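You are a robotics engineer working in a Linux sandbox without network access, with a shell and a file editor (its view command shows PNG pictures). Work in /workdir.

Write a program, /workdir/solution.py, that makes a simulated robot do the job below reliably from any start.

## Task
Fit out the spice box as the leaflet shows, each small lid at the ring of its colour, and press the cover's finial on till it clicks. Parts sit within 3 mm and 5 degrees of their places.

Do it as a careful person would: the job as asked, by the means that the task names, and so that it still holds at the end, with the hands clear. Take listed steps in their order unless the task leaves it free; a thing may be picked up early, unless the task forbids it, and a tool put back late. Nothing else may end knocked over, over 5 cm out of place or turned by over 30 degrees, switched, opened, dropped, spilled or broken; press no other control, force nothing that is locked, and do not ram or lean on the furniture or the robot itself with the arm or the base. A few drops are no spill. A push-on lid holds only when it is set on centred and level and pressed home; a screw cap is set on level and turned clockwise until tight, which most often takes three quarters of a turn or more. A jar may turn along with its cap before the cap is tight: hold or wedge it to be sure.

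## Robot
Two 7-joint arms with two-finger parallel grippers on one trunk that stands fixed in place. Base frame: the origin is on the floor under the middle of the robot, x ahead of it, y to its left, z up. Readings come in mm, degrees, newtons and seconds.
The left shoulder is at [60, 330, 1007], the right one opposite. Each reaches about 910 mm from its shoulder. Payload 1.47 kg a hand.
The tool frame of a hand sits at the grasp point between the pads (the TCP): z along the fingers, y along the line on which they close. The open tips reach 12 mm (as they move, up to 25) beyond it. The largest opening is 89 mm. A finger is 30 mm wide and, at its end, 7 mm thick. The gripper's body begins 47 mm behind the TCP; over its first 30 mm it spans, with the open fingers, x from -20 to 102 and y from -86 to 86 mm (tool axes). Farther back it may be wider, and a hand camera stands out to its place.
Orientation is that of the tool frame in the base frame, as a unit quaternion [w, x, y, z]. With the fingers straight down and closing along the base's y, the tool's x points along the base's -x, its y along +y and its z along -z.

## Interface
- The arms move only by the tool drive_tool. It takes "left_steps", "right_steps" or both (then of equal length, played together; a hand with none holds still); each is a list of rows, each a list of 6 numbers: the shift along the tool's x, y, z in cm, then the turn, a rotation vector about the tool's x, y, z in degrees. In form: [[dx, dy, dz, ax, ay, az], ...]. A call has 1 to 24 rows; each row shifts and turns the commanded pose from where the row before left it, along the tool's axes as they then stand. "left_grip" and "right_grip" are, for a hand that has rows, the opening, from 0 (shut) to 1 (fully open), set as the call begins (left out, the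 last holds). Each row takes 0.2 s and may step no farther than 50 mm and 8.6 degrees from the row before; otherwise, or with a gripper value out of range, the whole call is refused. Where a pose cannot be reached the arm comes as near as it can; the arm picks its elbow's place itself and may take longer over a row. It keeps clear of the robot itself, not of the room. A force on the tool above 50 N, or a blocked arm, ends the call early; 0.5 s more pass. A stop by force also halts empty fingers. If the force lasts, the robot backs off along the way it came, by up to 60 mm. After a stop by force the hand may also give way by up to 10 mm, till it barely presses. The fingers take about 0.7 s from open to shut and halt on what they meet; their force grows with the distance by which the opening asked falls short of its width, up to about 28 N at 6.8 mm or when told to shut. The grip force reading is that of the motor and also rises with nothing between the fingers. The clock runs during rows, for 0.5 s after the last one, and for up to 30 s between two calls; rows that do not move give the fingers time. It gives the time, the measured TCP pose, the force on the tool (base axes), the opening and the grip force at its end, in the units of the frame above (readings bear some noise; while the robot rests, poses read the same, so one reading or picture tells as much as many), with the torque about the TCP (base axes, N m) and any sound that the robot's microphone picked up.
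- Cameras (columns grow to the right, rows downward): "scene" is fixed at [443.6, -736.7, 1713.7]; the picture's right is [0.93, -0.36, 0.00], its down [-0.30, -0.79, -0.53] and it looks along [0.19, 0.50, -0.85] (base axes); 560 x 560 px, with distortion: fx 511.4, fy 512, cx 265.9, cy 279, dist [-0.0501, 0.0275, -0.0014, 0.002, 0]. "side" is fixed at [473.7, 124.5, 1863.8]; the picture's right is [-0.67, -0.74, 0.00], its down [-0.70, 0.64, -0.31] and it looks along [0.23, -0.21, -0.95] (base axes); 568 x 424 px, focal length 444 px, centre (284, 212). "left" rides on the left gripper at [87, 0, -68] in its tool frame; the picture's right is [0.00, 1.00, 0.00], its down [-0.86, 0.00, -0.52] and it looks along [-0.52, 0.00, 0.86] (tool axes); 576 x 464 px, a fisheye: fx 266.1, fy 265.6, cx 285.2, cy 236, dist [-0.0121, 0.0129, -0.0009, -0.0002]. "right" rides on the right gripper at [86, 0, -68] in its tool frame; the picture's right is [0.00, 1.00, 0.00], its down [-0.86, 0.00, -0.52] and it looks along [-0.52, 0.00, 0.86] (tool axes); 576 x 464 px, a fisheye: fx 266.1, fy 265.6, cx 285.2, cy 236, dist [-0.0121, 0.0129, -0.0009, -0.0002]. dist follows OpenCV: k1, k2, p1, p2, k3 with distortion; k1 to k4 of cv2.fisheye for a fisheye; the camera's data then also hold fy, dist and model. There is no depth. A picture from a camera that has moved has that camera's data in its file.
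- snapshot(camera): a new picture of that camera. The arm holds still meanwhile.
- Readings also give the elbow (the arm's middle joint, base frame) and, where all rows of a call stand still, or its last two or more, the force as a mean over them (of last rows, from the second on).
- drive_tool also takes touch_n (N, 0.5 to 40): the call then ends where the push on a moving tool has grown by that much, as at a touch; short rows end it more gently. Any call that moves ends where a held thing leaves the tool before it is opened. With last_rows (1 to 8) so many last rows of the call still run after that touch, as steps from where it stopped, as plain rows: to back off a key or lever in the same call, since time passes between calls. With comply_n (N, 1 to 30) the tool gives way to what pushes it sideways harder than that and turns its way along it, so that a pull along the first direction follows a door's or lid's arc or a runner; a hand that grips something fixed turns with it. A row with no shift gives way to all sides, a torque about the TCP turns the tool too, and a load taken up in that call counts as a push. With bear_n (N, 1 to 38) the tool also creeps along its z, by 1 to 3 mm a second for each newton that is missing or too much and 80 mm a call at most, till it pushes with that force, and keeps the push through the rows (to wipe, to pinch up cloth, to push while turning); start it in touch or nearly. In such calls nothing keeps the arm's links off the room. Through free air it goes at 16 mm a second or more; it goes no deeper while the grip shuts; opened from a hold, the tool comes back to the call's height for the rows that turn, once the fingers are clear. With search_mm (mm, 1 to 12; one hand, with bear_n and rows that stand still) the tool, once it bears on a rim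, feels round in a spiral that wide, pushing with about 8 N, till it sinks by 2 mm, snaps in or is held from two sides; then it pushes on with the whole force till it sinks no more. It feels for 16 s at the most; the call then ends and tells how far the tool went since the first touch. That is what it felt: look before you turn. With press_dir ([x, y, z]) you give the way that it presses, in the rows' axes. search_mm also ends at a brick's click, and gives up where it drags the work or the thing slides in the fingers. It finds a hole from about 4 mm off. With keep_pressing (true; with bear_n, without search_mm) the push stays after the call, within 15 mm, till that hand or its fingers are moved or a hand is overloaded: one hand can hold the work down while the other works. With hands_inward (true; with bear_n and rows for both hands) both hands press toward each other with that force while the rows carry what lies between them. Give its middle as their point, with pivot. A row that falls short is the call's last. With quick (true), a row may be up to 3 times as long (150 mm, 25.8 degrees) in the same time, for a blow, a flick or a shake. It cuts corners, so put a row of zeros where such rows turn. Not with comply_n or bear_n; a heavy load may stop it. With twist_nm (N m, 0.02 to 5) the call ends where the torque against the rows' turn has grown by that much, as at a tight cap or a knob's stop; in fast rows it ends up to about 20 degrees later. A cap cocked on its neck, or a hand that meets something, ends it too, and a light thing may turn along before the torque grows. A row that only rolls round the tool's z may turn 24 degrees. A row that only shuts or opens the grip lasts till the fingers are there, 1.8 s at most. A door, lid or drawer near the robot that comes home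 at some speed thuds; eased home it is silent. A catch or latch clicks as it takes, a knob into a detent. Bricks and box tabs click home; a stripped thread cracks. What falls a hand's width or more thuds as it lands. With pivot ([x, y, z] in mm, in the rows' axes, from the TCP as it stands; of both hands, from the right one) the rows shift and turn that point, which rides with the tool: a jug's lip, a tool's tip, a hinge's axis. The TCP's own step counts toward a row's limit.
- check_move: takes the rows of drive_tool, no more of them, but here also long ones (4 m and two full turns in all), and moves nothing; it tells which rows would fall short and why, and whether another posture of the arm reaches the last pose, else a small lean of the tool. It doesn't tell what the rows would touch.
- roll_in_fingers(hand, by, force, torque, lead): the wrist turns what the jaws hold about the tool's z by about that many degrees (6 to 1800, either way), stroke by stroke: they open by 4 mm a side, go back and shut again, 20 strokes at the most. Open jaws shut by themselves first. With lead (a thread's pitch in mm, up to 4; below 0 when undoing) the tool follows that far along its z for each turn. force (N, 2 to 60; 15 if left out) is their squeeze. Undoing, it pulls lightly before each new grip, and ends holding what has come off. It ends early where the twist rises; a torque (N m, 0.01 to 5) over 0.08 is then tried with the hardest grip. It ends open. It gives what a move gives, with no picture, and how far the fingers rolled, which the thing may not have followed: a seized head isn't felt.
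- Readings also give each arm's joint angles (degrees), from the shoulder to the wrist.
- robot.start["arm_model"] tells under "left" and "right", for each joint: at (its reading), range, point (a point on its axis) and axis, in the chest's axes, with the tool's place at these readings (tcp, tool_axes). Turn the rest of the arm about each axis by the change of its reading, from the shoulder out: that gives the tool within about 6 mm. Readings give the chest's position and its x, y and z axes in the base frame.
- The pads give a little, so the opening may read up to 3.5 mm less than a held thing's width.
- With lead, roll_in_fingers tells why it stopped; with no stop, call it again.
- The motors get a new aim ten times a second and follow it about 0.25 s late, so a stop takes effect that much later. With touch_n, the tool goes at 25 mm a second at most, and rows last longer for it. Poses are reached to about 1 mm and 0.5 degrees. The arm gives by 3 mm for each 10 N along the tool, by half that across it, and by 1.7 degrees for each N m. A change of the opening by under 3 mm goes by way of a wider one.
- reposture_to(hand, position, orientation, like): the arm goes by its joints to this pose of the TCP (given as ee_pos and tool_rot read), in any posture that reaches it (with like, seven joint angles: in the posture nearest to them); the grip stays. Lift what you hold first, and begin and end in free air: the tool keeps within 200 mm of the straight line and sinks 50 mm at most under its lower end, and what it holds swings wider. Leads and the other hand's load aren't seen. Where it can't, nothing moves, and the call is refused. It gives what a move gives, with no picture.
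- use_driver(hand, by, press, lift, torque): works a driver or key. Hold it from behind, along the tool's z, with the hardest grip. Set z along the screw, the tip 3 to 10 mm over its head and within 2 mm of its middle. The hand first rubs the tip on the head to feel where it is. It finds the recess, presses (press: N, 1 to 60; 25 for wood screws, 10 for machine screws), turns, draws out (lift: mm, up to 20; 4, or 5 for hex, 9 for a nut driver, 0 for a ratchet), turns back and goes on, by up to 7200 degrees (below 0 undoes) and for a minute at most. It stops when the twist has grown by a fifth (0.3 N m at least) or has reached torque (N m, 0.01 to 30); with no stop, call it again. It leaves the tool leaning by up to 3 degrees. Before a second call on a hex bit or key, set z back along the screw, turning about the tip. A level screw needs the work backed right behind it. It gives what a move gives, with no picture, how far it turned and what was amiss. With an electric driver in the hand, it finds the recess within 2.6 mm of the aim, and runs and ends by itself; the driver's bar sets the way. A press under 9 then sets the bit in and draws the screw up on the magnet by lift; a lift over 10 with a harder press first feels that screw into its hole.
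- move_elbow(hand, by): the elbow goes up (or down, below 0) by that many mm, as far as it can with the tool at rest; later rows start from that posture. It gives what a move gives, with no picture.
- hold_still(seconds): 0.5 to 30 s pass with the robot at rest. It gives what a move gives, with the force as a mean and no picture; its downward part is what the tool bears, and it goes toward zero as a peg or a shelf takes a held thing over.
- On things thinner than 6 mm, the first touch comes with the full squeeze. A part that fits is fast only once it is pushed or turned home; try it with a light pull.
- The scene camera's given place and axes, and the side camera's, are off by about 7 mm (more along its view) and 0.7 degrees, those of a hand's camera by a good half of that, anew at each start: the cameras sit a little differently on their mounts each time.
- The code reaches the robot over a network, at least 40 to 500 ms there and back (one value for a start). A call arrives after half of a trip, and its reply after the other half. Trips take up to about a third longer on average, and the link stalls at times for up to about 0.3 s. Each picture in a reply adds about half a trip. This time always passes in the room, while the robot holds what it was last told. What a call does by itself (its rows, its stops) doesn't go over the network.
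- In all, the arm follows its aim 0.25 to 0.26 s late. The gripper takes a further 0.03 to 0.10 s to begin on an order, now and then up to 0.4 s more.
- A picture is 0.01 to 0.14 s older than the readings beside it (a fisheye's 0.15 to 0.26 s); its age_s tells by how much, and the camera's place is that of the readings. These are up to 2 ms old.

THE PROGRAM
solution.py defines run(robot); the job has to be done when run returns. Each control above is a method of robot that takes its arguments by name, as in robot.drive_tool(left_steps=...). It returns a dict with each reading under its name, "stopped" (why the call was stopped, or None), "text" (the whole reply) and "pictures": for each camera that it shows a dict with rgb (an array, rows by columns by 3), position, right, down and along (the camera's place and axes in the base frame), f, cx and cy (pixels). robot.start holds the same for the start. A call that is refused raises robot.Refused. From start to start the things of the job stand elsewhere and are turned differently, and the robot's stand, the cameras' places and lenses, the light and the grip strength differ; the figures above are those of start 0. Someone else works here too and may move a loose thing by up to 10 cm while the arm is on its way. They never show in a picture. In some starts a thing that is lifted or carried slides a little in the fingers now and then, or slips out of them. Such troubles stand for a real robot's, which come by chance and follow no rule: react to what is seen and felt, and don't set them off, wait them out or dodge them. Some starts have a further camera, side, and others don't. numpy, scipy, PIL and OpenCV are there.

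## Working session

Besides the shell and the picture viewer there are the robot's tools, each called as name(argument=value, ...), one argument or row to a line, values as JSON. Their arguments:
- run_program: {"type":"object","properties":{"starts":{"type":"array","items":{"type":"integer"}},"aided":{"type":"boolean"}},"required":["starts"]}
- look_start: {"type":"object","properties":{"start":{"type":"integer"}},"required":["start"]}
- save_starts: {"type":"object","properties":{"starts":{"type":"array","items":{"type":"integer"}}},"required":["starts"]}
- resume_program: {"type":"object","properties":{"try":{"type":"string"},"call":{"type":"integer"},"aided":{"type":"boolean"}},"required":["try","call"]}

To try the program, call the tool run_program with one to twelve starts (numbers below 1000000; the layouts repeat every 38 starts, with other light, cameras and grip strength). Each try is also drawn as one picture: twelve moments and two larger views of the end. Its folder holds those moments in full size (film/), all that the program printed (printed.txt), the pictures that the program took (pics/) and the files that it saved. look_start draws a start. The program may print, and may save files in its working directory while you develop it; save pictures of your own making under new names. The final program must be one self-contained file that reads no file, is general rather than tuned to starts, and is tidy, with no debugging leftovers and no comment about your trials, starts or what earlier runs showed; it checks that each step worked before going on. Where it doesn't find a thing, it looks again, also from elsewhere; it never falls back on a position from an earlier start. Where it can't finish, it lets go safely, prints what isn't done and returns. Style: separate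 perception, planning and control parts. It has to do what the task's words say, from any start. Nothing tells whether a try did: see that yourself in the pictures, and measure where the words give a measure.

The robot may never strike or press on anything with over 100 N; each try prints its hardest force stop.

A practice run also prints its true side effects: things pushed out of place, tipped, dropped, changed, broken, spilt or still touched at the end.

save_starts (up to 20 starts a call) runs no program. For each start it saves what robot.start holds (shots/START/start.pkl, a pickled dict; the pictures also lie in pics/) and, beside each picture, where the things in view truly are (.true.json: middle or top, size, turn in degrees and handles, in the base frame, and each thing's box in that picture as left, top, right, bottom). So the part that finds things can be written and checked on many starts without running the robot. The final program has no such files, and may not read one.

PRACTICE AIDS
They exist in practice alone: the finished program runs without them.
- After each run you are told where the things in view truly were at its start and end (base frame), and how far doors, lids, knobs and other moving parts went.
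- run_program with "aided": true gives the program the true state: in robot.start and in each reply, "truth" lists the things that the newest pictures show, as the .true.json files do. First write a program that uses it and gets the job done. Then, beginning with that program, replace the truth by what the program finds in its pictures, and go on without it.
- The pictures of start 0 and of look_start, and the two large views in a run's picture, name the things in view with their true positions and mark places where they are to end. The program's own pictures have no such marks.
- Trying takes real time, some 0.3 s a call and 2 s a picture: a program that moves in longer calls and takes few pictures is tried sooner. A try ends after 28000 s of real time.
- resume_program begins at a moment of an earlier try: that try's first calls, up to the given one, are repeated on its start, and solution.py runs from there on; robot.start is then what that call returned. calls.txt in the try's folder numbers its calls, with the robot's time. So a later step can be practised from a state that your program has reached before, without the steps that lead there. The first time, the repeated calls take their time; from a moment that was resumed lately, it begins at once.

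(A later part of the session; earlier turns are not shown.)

View /workdir/v/c.png

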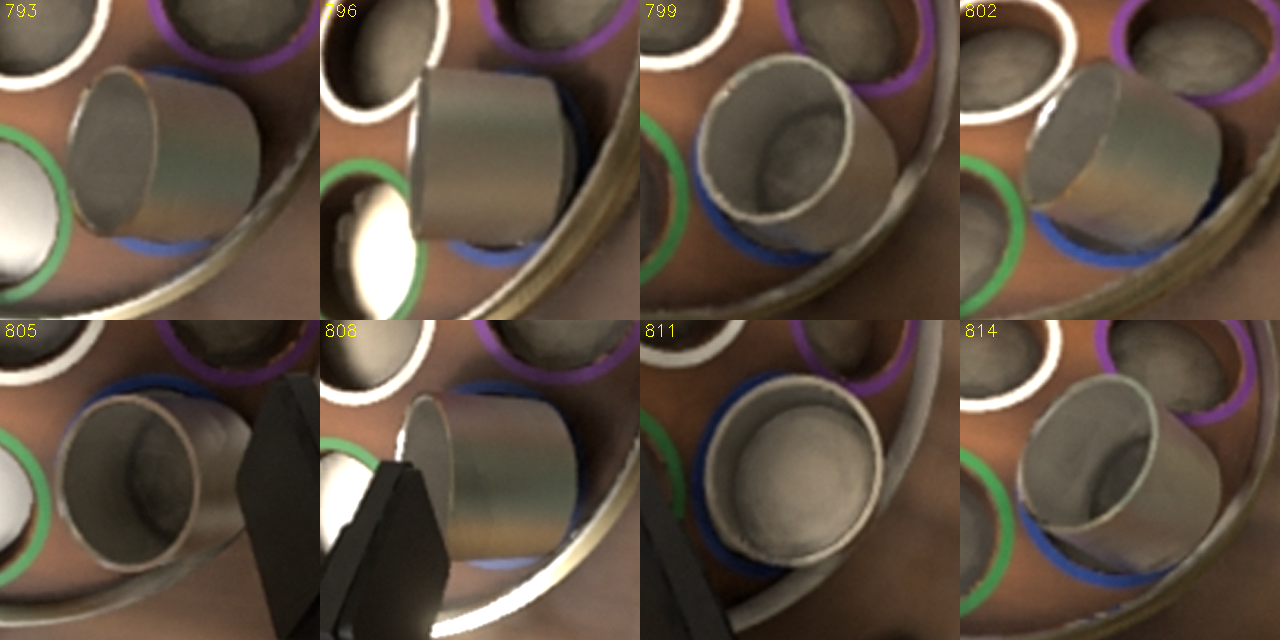

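```bash
cd /workdir && wc -l src/*.py && cat src/a_head.py src/b_perception.py
```

```text
  170 src/a_head.py
  423 src/b_perception.py
  210 src/b_strays.py
  263 src/c_planning.py
  144 src/d_control.py
  566 src/e_job.py
 1776 total
"""Fit out the spice box: liner, eight cups, eight lids, cover, finial.

The box stands near the end of the arms' reach, so the hands lean outward and pinch with the
lower corner of their fingers. The hand's camera is then on top and looks down on what it holds.

Lengths are in mm, angles in degrees, forces in newtons; places are in the base frame.
"""
import contextlib
import copy
import functools
import itertools
from collections import namedtuple
from dataclasses import dataclass

import cv2
import numpy as np
from scipy.ndimage import gaussian_filter, gaussian_filter1d, maximum_filter
from scipy.optimize import least_squares, linear_sum_assignment
from scipy.spatial.transform import Rotation

# ======================================================================================
# The parts and the robot
# ======================================================================================

BENCH_HEIGHT = 740.0                                  # first guess; measured on the liner
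BENCH_EDGE = 535.0                                    # its front edge's x
LINER_PLACES = [(820, 130), (700, 250), (720, 0), (760, -150)]    # where the liner is looked for
WORK_AREA = ((480.0, 1020.0), (-780.0, 480.0))        # x and y range that is searched

# Heights count from the underside of each part.
BOX_RADIUS, BOX_RIM, BOX_HEIGHT, BOX_FLOOR = 104.5, (98.3, 100.3), 30.0, 4.0
KEY_BASE, KEY_APEX, KEY_WIDTH, KEY_HEIGHT = 98.3, 91.0, 15.0, 20.0
LINER_RADIUS, LINER_HEIGHT, HOLE_PITCH, RING = 97.0, 16.0, 68.2, (25.0, 28.5)
SPAN, SPAN_DEPTH, SPAN_OPENING = 60.0, 12.0, 84.0      # the pinch in two holes with one between
COVER_STEPS = ((105.0, 40.0), (75.0, 50.0), (15.0, 70.0))    # radii and heights of cylinders that hold it
LINER_TOP = BOX_FLOOR + LINER_HEIGHT

# A round part: the circles that it is known by and their height; how high, how wide and from
# what opening it is pinched; the height of its underside once it is seated, and how far above
# that it begins to engage.
Kind = namedtuple("Kind", "name radius height mark mark_height pinch width opening seat lead")
CUP = Kind("cup", 23.0, 36.0, (21.0, 23.0), 36.0, 25.0, 46.0, 66.0, 4.0, 16.0)
LID = Kind("lid", 23.7, 26.0, (18.9, 23.7), 8.0, 13.0, 14.0, 40.0, 34.0, 6.0)
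COVER = Kind("cover", 105.0, 70.0, (12.0,), 62.5, 52.5, 24.0, 50.0, 22.0, 8.0)
FINIAL = Kind("finial", 12.3, 28.0, (12.3,), 22.0, 9.0, 26.0, 50.0, 84.5, 8.0)
BOSS = Kind("boss", 15.0, 20.0, (12.0,), 12.5, 2.5, 24.0, 50.0, 72.0, 0.0)    # the brass top of the cover
CONTENTS = (None, CUP, LID)                           # what a hole shows as it is filled

# The parts' sections as radius and height, from the underside round to the top.
PROFILES = {CUP: ((0, 0), (23, 0), (23, 36), (21, 36), (21, 2), (0, 2)),
            LID: ((0, 0), (20, 0), (20, 6), (23.7, 6.5), (23.7, 8), (4, 8.5), (4, 14), (7.3, 14), (7.3, 25), (0, 25)),
            FINIAL: ((0, 0), (10.5, 0), (10.5, 3.5), (8, 7), (12, 13), (13, 19), (11, 23), (6, 26.5), (0, 28)),
            BOSS: ((0, 0), (15, 0), (12, 3), (12, 12.5), (3.5, 12.5), (3.5, 20), (0, 20)),
            COVER: ((0, 0), (105, 0), (105, 25), (60, 44), (15, 50), (12, 50), (12, 62.5), (0, 70))}
# Where a fallen part may be pinched: how far along its axis from its middle, and how wide it is there.
WAISTS = {CUP: ((0, 46.0), (9, 46.0), (-9, 46.0)), LID: ((6.5, 14.0), (-6, 47.0)),
          FINIAL: ((3, 26.0),), COVER: ((24, 24.0),)}

# The rings, anticlockwise from the liner's notch as on the leaflet; the middle one is last.
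COLOURS = ("red", "orange", "yellow", "green", "blue", "purple", "black", "white")
PAINT = {"red": (195, 45, 40), "orange": (235, 115, 35), "yellow": (240, 200, 45),
         "green": (55, 140, 65), "blue": (50, 85, 170), "purple": (130, 60, 155),
         "black": (45, 43, 42), "white": (230, 225, 212)}

LID_PAINT = (9.0, 16.5)                               # the radii between which a lid is painted

FULL_OPENING, FINGER_HALF_WIDTH = 89.0, 15.0
SHOULDERS = {"left": (60.0, 330.0, 0.0), "right": (60.0, -330.0, 0.0)}    # from the chest
ARM_LENGTH, WRIST_OFFSET, HAND_LENGTH = 649.0, 76.0, 247.0
UP = np.array([0.0, 0.0, 1.0])

Pose = namedtuple("Pose", "place axes")
Obstacle = namedtuple("Obstacle", "top radius")        # an upright cylinder; top is its top's middle


def heading(azimuth):
    """The level unit vector(s) at this angle from the base's x."""
    angle = np.radians(azimuth)
    return np.stack([np.cos(angle), np.sin(angle), np.zeros_like(angle)], -1)


def azimuth_of(vector):
    return float(np.degrees(np.arctan2(vector[1], vector[0])))


def wrapped(angle):
    return (angle + 180.0) % 360.0 - 180.0


def turned(rotation_vector):
    return Rotation.from_rotvec(rotation_vector, degrees=True).as_matrix()


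def turn_between(first, second):
    """The rotation vector, in the first axes, that brings them onto the second."""
    return Rotation.from_matrix(first.T @ second).as_rotvec(degrees=True)


def at_height(place, height):
    return np.array([place[0], place[1], height], float)


def raised(pose, height):
    return Pose(pose.place + height * UP, pose.axes)


def backed(pose, way):
    """A hand's pose drawn back level, against the lean of its fingers."""
    return Pose(pose.place - way * heading(azimuth_of(pose.axes[:, 2])), pose.axes)


def composed(frame, pose):
    """A pose that is given in a frame, in the base frame."""
    return Pose(frame.place + frame.axes @ pose.place, frame.axes @ pose.axes)


def seen_from(frame, pose):
    """A pose in the base frame, in the given frame."""
    return Pose(frame.axes.T @ (pose.place - frame.place), frame.axes.T @ pose.axes)


def lean_of(pose):
    """The angle between a pose's z and the vertical."""
    return float(np.degrees(np.arccos(np.clip(pose.axes[2, 2], -1.0, 1.0))))


def apart(first, second):
    """The level distance between two places."""
    return float(np.hypot(first[0] - second[0], first[1] - second[1]))


def unit(vectors):
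    return vectors / (np.linalg.norm(vectors, axis=-1, keepdims=True) + 1e-9)


def gaps(points, obstacles):
    """How far each point is outside the nearest of the obstacles."""
    gap = np.full(len(points), np.inf)
    for top, radius in obstacles:
        gap = np.minimum(gap, np.maximum(np.hypot(*(points[:, :2] - top[:2]).T) - radius, points[:, 2] - top[2]))
    return gap


def depth_below(kind, ups):
    """How far below its middle a part's lowest point is, for each direction of its axis."""
    slant = np.hypot(ups[..., 0], ups[..., 1])
    return np.max([radius * slant - (height - kind.height / 2) * ups[..., 2] for radius, height in PROFILES[kind]], axis=0)


def hole_offsets(notch):
    """The holes' middles from the liner's middle, in the order of COLOURS."""
    return np.vstack([HOLE_PITCH * heading(notch + (np.arange(7) + 0.5) * 360 / 7), np.zeros(3)])


def tip_reach(opening):
    """How far the finger tips stand beyond the TCP; the linkage swings them out as it shuts."""
    return float(np.interp(opening, (0, 22, 49, 70, 89), (24.3, 25.3, 22.8, 18.5, 12.3)))


def hand_blocks(opening):
    """Fingers, knuckles, links and body as (x, y, z) ranges in the tool frame."""
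    tip, gap, half = tip_reach(opening), opening / 2, FINGER_HALF_WIDTH
    side = (((-half, half), (gap, gap + 7), (tip - 15, tip)),
            ((-half, half), (gap, gap + 11.5), (tip - 48, tip - 15)),
            ((-half, half), (gap + 2, gap + 25), (tip - 66, tip - 42)),
            ((-half, half), (gap, min(gap + 62, 86)), (-60, tip - 58)))
    mirrored = tuple((x, (-y[1], -y[0]), z) for x, y, z in side)
    return side + mirrored + (((-20, 20), (-86, 86), (-77, -47)),)


# ======================================================================================
# Perception
# ======================================================================================

Circle = namedtuple("Circle", "middle score")
LEAST_MERITS = (0.45, 0.5, 0.6)                       # how well each of CONTENTS has to show


def picture_axes(picture):
    left, _, right = np.linalg.svd(np.column_stack([picture[k] for k in ("right", "down", "along")]))
    return left @ right


class Mount:
    """Where a camera sits on its tool: as given, and the correction (shift, turn) found for it."""

    def __init__(self, picture, tool):
        self.axes = tool.axes.T @ picture_axes(picture)
        self.place = tool.axes.T @ (np.asarray(picture["position"], float) - tool.place)
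        self.correction = np.zeros(6)


class View:
    """A picture of a hand's fisheye camera, with its geometry and a mask of the hand itself."""

    def __init__(self, picture, mount, tcp, opening):
        self.image = np.asarray(picture["rgb"], np.float32)
        self.focal = np.array([picture["f"], picture["fy"]])
        self.centre = np.array([picture["cx"], picture["cy"]])
        self.bend = np.asarray(picture["dist"], float)
        self.mount = mount
        self.tool = Pose(tcp, picture_axes(picture) @ mount.axes.T)
        self.correct(mount.correction)
        self.clear = self._clear_of_hand(opening)

    def correct(self, correction):
        self.place = self.tool.place + self.tool.axes @ (self.mount.place + correction[:3])
        self.axes = self.tool.axes @ self.mount.axes @ turned(correction[3:6])

    def within(self, frame):
        """The same view with all places counted in another frame, whose x-y plane is then the level."""
        view = copy.copy(self)
        view.place, view.axes = seen_from(frame, Pose(self.place, self.axes))
        return view

    def _stretch(self, angle):
        square, k = angle * angle, self.bend
        return 1 + square * (k[0] + square * (k[1] + square * (k[2] + square * k[3])))

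    def project(self, points):
        local = (points - self.place) @ self.axes
        aside = np.hypot(local[..., 0], local[..., 1]) + 1e-9
        angle = np.arctan2(aside, local[..., 2])
        return local[..., :2] * (angle * self._stretch(angle) / aside)[..., None] * self.focal + self.centre

    def on_level(self, pixels, height):
        """Where the rays of these pixels meet a level plane."""
        flat = (pixels - self.centre) / self.focal
        bent = np.linalg.norm(flat, axis=-1, keepdims=True) + 1e-12
        angle = bent
        for _ in range(6):
            angle = bent / self._stretch(angle)
        rays = np.concatenate([flat * np.sin(angle) / bent, np.cos(angle)], -1) @ self.axes.T
        return self.place + rays * (height - self.place[2]) / rays[..., 2:]

    def sample(self, points):
        """The colours at a 2-D array of points, and which of the points the camera can see."""
        pixels = self.project(points).astype(np.float32)
        return (cv2.remap(self.image, pixels, None, cv2.INTER_CUBIC),
                cv2.remap(self.clear, pixels, None, cv2.INTER_NEAREST))

    def _clear_of_hand(self, opening):
        rows, columns = self.image.shape[:2]
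        clear = np.zeros((rows, columns), np.uint8)
        cv2.circle(clear, tuple(int(c) for c in self.centre), columns // 2 - 4, 1, -1)
        for block in hand_blocks(opening):
            grid = np.stack(np.meshgrid(*(np.linspace(*span, 4) for span in block)), -1).reshape(-1, 3)
            pixels = self.project(self.tool.place + grid @ self.tool.axes.T)
            cv2.fillConvexPoly(clear, cv2.convexHull(pixels.round().astype(np.int32)), 0)
        return cv2.erode(clear, np.ones((7, 7), np.uint8), borderValue=0).astype(np.float32)


def level_grid(xs, ys, height):
    return np.stack(np.broadcast_arrays(xs[:, None], ys[None, :], float(height)), -1)


def grid_around(middle, half, step):
    offsets = np.arange(-round(half / step), round(half / step) + 1) * step
    return level_grid(middle[0] + offsets, middle[1] + offsets, middle[2])


def correlate(field, kernel):
    return cv2.filter2D(field.astype(np.float32), -1, kernel.astype(np.float32), borderType=cv2.BORDER_CONSTANT)


def kernel_offsets(radius, step):
    offsets = np.arange(-int(radius / step) - 1, int(radius / step) + 2) * step
    return np.meshgrid(offsets, offsets, indexing="ij")


def ring_map(view, grid, radii):
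    """For each grid point: how well edges run along circles round it (-1..1), and the share seen.

    Only the edges' direction counts, so bright steel that mirrors the bench is found as well."""
    step = grid[1, 0, 0] - grid[0, 0, 0]
    colours, seen = view.sample(grid)
    colours = cv2.GaussianBlur(colours, (0, 0), 0.6 / step)
    along_x, along_y = np.gradient(colours, step, axis=(0, 1))
    xx, yy, xy = (along_x ** 2).sum(-1), (along_y ** 2).sum(-1), (along_x * along_y).sum(-1)
    weight = seen / (xx + yy + 25.0)
    x, y = kernel_offsets(max(radii) + 2, step)
    band = sum(np.exp(-0.5 * ((np.hypot(x, y) - radius) / 0.6) ** 2) for radius in radii)
    band /= band.sum()
    double = 2 * np.arctan2(y, x)
    total = correlate((xx - yy) * weight, band * np.cos(double)) + correlate(2 * xy * weight, band * np.sin(double))
    share = correlate(seen, band)
    return total / np.maximum(share, 0.5), share


def brassiness(colours):
    red, green, blue = np.moveaxis(np.maximum(colours, 0.0), -1, 0)
    return (np.minimum(green, 2 * red - green) - blue) / (red + 15.0)


def brass_map(view, grid, radii):
    """For each grid point: how much brassier a disc is than its surroundings, and the share seen."""
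    step, radius = grid[1, 0, 0] - grid[0, 0, 0], radii[0]
    colours, seen = view.sample(grid)
    brass = np.clip(brassiness(colours), 0.1, 0.6) * seen
    distance = np.hypot(*kernel_offsets(2 * radius, step))
    disc, border = distance < radius, (distance > 1.3 * radius) & (distance < 2 * radius)
    share = correlate(seen, disc / disc.sum())
    inside = correlate(brass, disc / disc.sum()) / np.maximum(share, 0.5)
    outside = correlate(brass, border) / np.maximum(correlate(seen, border), 1.0)
    return inside - outside, share


def refine_circle(view, middle, radii, free_height=False):
    """Centres concentric level circles on the edges of the picture, to a fraction of a pixel."""
    middle, step = np.array(middle, float), 0.1
    spokes = heading(np.linspace(0, 360, int(np.clip(4 * max(radii), 72, 240)), endpoint=False))
    for span, stride in ((1.5, 0.3), (0.6, 0.1)):
        lengths = np.arange(min(radii) - 4.5, max(radii) + 4.5, step)
        colours, seen = view.sample(middle + spokes[:, None] * lengths[None, :, None])
        edge = np.linalg.norm(gaussian_filter1d(colours, 3.0, axis=1, order=1), axis=-1) * seen / step
        edge /= edge.max(1, keepdims=True) + 10.0
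        shifts = np.arange(-span, span + 1e-6, stride)
        trials = np.stack(np.meshgrid(shifts, shifts, shifts if free_height else [0.0]), -1).reshape(-1, 3)
        outward = trials[:, :2] @ spokes[:, :2].T + trials[:, 2:]
        votes = sum(edge[np.arange(len(spokes)), np.rint((radius + outward - lengths[0]) / step).astype(int)]
                    for radius in radii).mean(1)
        weights = np.exp((votes - votes.max()) / (0.01 * votes.max() + 1e-9))
        shift_x, shift_y, growth = weights @ trials / weights.sum()
        middle += (shift_x, shift_y, 0.0)
        middle = view.place + (middle - view.place) * np.mean(radii) / (np.mean(radii) + growth)
    return middle


def find_circle(view, guess, radii, reach, free_height=False):
    """The best level circle of these radii within reach of the guess."""
    step = 0.5 if max(radii) + reach < 60 else 1.0
    grid = grid_around(guess, reach + max(radii) + 4, step)
    score, _ = ring_map(view, grid, radii)
    score[np.linalg.norm(grid - guess, axis=-1) > reach] = -1.0
    best = np.unravel_index(score.argmax(), score.shape)
    return Circle(refine_circle(view, grid[best], radii, free_height), float(score[best]))


def paint_at(view, middle, inner, outer):
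    """The colour of a painted band, from those of its pixels that have the least glare."""
    spokes = heading(np.arange(0, 360, 5.0))
    colours, seen = view.sample(middle + spokes[:, None] * np.linspace(inner, outer, 5)[None, :, None])
    colours = colours[seen > 0]
    if len(colours) < 30:
        return None
    return np.median(colours[colours.min(1) <= np.percentile(colours.min(1), 60)], axis=0)


def paint_traits(colours):
    """A colour's tint, or its lightness as far as it is grey; both depend little on the light."""
    colours = np.maximum(np.asarray(colours, float), 0.0)
    top, least = colours.max(-1, keepdims=True), colours.min(-1, keepdims=True)
    vivid = np.minimum((top - least) / (top + 10.0) / 0.4, 1.0) ** 2
    tint = (colours - least) / (1.12 * top - least + 8.0)
    return np.concatenate([vivid * tint, (1 - vivid) * 0.4 * np.log((top + 10.0) / 115.0)], -1)


def paint_mismatch(colour):
    """How unlike each of COLOURS this colour is."""
    if colour is None:
        return np.ones(len(COLOURS))
    return np.array([np.linalg.norm(paint_traits(colour) - paint_traits(PAINT[name])) for name in COLOURS])


class Liner(namedtuple("Liner", "middle notch score")):
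    """The liner lying level: the middle of its top and the direction of its notch."""

    @property
    def pose(self):
        return Pose(self.middle, turned(self.notch * UP))

    def hole(self, hole):
        return self.middle + hole_offsets(self.notch)[hole]


def hole_mark(kind):
    """The circles that show at a hole with this kind of part on top, and their height over the liner."""
    return (RING, 0.0) if kind is None else (kind.mark, kind.seat + kind.mark_height - LINER_TOP)


def match_holes(view, guess, reach, notches, fitted):
    """The place and turn of the liner at which the most of its holes' circles show."""
    edge, maps = int(LINER_RADIUS) + 5, {}
    for kind in set(fitted):
        radii, height = hole_mark(kind)
        grid = grid_around(guess + height * UP, reach + edge, 1.0)
        maps[kind] = cv2.dilate(ring_map(view, grid, radii)[0], np.ones((3, 3), np.uint8))
    size, best = len(grid) - 2 * edge, Liner(guess, 0.0, -1.0)
    for notch in notches:
        corners = edge + np.rint(hole_offsets(notch)[:, :2]).astype(int)
        total = np.mean([maps[kind][i:i + size, j:j + size] for kind, (i, j) in zip(fitted, corners)], axis=0)
        i, j = np.unravel_index(total.argmax(), total.shape)
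        if total[i, j] > best.score:
            best = Liner(at_height(grid[i + edge, j + edge], guess[2]), notch, float(total[i, j]))
    return best


def find_liner(view, guess, reach):
    """The liner with empty holes: the middle of its top, and the direction of its notch."""
    best = match_holes(view, guess, reach, np.arange(0, 360 / 7, 1.5), [None] * 8)
    paints = [paint_mismatch(paint_at(view, find_circle(view, hole, RING, 4).middle, RING[0] + 1.2, RING[1] - 1.2))
              for hole in best.middle + hole_offsets(best.notch)[:7]]
    first = min(range(7), key=lambda start: sum(paints[(start + k) % 7][k] for k in range(7)))
    return best._replace(notch=wrapped(best.notch + first * 360 / 7))


def circle_at_hole(view, liner, hole, kind, reach=3.0):
    radii, height = hole_mark(kind)
    return find_circle(view, liner.hole(hole) + height * UP, radii, reach)


def follow_liner(view, liner, fitted, reach):
    """The liner in the box, from what stands in its holes; None if too little of that shows."""
    turns = np.arange(-24, 25, 1.5) if reach > 20 else np.arange(-4.5, 5, 1.5)
    rough = match_holes(view, liner.middle, reach, liner.notch + turns, fitted)
    circles = [circle_at_hole(view, rough, hole, kind) for hole, kind in enumerate(fitted)]
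    good = [hole for hole, circle in enumerate(circles) if circle.score > 0.5]
    if len(good) < (4 if reach > 20 else 3):
        return None
    seen = np.array([circles[hole].middle[:2] for hole in good])
    fit = least_squares(lambda x: (x[:2] + hole_offsets(x[2])[good, :2] - seen).ravel(),
                        np.r_[rough.middle[:2], rough.notch], loss="soft_l1", f_scale=0.5).x
    return Liner(at_height(fit, liner.middle[2]), fit[2], rough.score)


def ring_pixels(view, liner, reach=5):
    """The index and the pixel of the middle of each ring that shows well."""
    rings = [find_circle(view, hole, RING, reach, True) for hole in liner.middle + hole_offsets(liner.notch)]
    good = [k for k, ring in enumerate(rings) if ring.score > 0.5]
    return good, view.project(np.array([rings[k].middle for k in good]).reshape(-1, 3))


def calibrate(views, liners):
    """Finds the camera's correction from several views of the liner at rest.

    Returns it with the liner's pose and the worst view's mean miss in pixels."""
    sightings = [ring_pixels(view, liner) for view, liner in zip(views, liners)]

    def misses(unknowns):
        holes = unknowns[6:9] + hole_offsets(unknowns[9])
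        for view in views:
            view.correct(unknowns[:6])
        return [view.project(holes[good]) - pixels for view, (good, pixels) in zip(views, sightings)]

    def residuals(unknowns):
        return np.r_[np.concatenate(misses(unknowns)).ravel(), unknowns[:3] / 20, unknowns[3:6] / 2]

    start = np.r_[views[0].mount.correction, liners[0].middle, liners[0].notch]
    fit = least_squares(residuals, start, loss="soft_l1", f_scale=0.5).x
    worst = max(np.median(np.linalg.norm(miss, axis=1)) if len(miss) > 2 else np.inf for miss in misses(fit))
    return fit[:6], Liner(fit[6:9], fit[9], liners[0].score), worst


def liner_pose(view, pose):
    """The liner's full pose (x toward the notch) from a rough one; None if too few of its rings show."""
    for reach in (9, 4):
        local = view.within(pose)
        good, pixels = ring_pixels(local, Liner(np.zeros(3), 0.0, 0.0), reach)
        if len(good) < 4:
            return None
        holes = hole_offsets(0.0)[good]
        fit = least_squares(lambda x: (local.project(x[:3] + holes @ turned(x[3:]).T) - pixels).ravel(),
                            np.zeros(6), loss="soft_l1", f_scale=0.3)
        pose = composed(pose, Pose(fit.x[:3], turned(fit.x[3:])))
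    trace("liner_pose", len(good), np.median(np.abs(fit.fun)), pose.place, lean_of(pose))  #dbg
    return pose if np.median(np.abs(fit.fun)) < 0.8 else None


def rim_line(view, rim):
    """The share of a cup's rim, with its middle at this place, that shows as a bright line."""
    radii = np.array([19.5, 20.3, 21.6, 22.4, 23.7, 24.5])
    colours, seen = view.sample(rim + heading(np.arange(0, 360, 5.0))[:, None] * radii[None, :, None])
    inside, on, outside = colours[seen.all(1)].reshape(-1, 3, 6).mean(2).T + 10.0
    return np.sum(on > 1.05 * np.maximum(inside, outside)) / max(len(on), 36)


def views_of_hole(views, liner, hole):
    """Those of the views in which the hand doesn't hide the hole."""
    rim = liner.hole(hole) + 20 * UP + CUP.radius * heading(np.arange(0, 360, 10.0))[:, None]
    return [view for view in views if view.sample(rim)[1].mean() >= 0.75]


def hole_merits(view, liner, hole):
    """How well a hole shows each of CONTENTS, the lid being of its ring's colour."""
    middle = liner.hole(hole)
    _, cup, lid = circles = [circle_at_hole(view, liner, hole, kind, 1.5) for kind in CONTENTS]
    mismatch = paint_mismatch(paint_at(view, lid.middle + UP, *LID_PAINT))
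    return (np.array([circle.score - 0.1 * max(apart(circle.middle, middle) - 1.0, 0) for circle in circles])
            + (-0.2, 0.3 * (rim_line(view, cup.middle) - 0.4), mismatch.min() - mismatch[hole]
               - max(mismatch[hole] - 0.4, 0)))


def hole_content(views, liner, hole):
    """What a hole most likely shows, how much better than need be, and how much better than anything else."""
    merits = [hole_merits(view, liner, hole) for view in views_of_hole(views, liner, hole)]
    merits = np.mean(merits or [np.zeros(len(CONTENTS))], axis=0)
    second, best = np.argsort(merits)[-2:]
    trace("hole", hole, len(views), merits)  #dbg
    return CONTENTS[best], merits[best] - LEAST_MERITS[best], merits[best] - merits[second]


def lid_rise(views, liner, hole):
    """How far above its seat a lid is, by where the views' lines of sight to it meet."""
    views = views_of_hole(views, liner, hole)
    if len(views) < 2:
        return 0.0
    middles = [circle_at_hole(view, liner, hole, LID).middle for view in views]
    across = [np.eye(3) - np.outer(ray, ray) for ray in unit(np.subtract(middles, [view.place for view in views]))]
    return np.linalg.solve(sum(across), sum(plane @ middle for plane, middle in zip(across, middles)))[2] - middles[0][2]


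def lids_askew(views, liner, holes):
    """Those of the holes whose lid stands higher than the rest, with its plug on the cup's rim."""
    rises = [lid_rise(views, liner, hole) for hole in holes]
    trace("rises", holes, np.array(rises))  #dbg
    return [hole for hole, rise in zip(holes, rises) if rise > np.clip(np.median(rises), -1.0, 1.2) + 1.7]


def find_key(view, box):
    """The direction of the brass key inside the box whose rim's middle is given, or None."""
    depth, across, height = np.meshgrid(np.linspace(0.05, 0.85, 5), np.linspace(-1, 1, 9), (0.5, 0.75, 1.0))
    outward = (KEY_BASE + depth * (KEY_APEX - KEY_BASE)).ravel()
    aside = (across * (1 - depth) * KEY_WIDTH / 2).ravel()
    angles = np.arange(-180, 180, 0.2)
    points = (box + heading(angles)[:, None] * outward[:, None] + heading(angles + 90)[:, None] * aside[:, None]
              + UP * (height.ravel() * KEY_HEIGHT - BOX_HEIGHT)[:, None])
    colours, seen = view.sample(points)
    brass = np.clip(brassiness(colours), 0.0, 0.45).mean(1)
    flank = 50
    contrast = brass - np.maximum(np.roll(brass, flank), np.roll(brass, -flank))
    contrast[maximum_filter(1 - seen.min(1), 2 * flank + 1, mode="wrap") > 0] = 0.0
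    best = int(contrast.argmax())
    if contrast[best] < 0.08:
        return None
    near = np.arange(-flank, flank + 1)
    weights = np.maximum(brass[(best + near) % len(angles)] - (brass[best] - 0.6 * contrast[best]), 0.0)
    return float(angles[best] + 0.2 * weights @ near / weights.sum())


def survey_map(views, height, radii, measure):
    """Joins the views' score maps on one level. A circle at another height doesn't add up."""
    xs, ys = (np.arange(*span, 1.0) for span in WORK_AREA)
    total, weights, count = (np.zeros((len(xs), len(ys)), np.float32) for _ in range(3))
    for view in views:
        near = np.abs(ys - view.place[1]) < 300 + max(radii)
        grid = level_grid(xs, ys[near], height)
        score, share = measure(view, grid, radii)
        seen = share > 0.6
        weight = seen * (300.0 / np.linalg.norm(grid - view.place, axis=-1)) ** 2
        total[:, near] += weight * cv2.dilate(score, np.ones((3, 3), np.uint8))
        weights[:, near] += weight
        count[:, near] += seen
    score = total / (weights + 1e-6) * np.where(count > 1, 1.0, 0.7)
    peaks = np.argwhere((score == maximum_filter(score, 31)) & (score > 0.05))
    return sorted((Circle(np.array([xs[i], ys[j], height]), float(score[i, j])) for i, j in peaks),
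                  key=lambda circle: -circle.score)


@dataclass(eq=False)
class Part:
    """A loose part: the middle of its underside and, for a lid, how unlike each colour it is."""
    kind: Kind
    place: np.ndarray
    mismatch: np.ndarray = None


def lid_mismatch(views, place):
    """How unlike each of COLOURS the lid at this place is, by the views that see it best."""
    disc = place + (LID.mark_height + 1) * UP
    paints = [paint_at(view, disc, *LID_PAINT) for view in sorted(views, key=lambda view: apart(view.place, disc))]
    return np.mean([paint_mismatch(paint) for paint in paints if paint is not None][:3] or [paint_mismatch(None)], axis=0)


def find_parts(views, bench, box):
    """The loose parts that stand upright on the bench, the surest first."""
    parts = []

    def add(kind, circle):
        place = at_height(circle.middle, bench)
        if (apart(place, box) > BOX_RADIUS + kind.radius - 15
                and all(apart(place, part.place) > part.kind.radius + kind.radius - 12 for part in parts)):
            parts.append(Part(kind, place, lid_mismatch(views, place) if kind is LID else None))
            trace("part", kind.name, place[:2], circle.score, "" if kind is not LID else (COLOURS[parts[-1].mismatch.argmin()], np.sort(parts[-1].mismatch)[:2]))  #dbg
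            return True
        return False

    small = [(kind, circle) for kind in (CUP, LID)
             for circle in survey_map(views, bench + kind.mark_height, kind.mark, ring_map) if circle.score > 0.52]
    for kind, circle in sorted(small, key=lambda found: -found[1].score):
        add(kind, circle)
    any(add(COVER, circle) for circle in survey_map(views, bench + 10, (104.5,), ring_map) if circle.score > 0.25)
    any(add(FINIAL, circle) for circle in survey_map(views, bench + FINIAL.mark_height, FINIAL.mark, brass_map) if circle.score > 0.12)
    return parts
```

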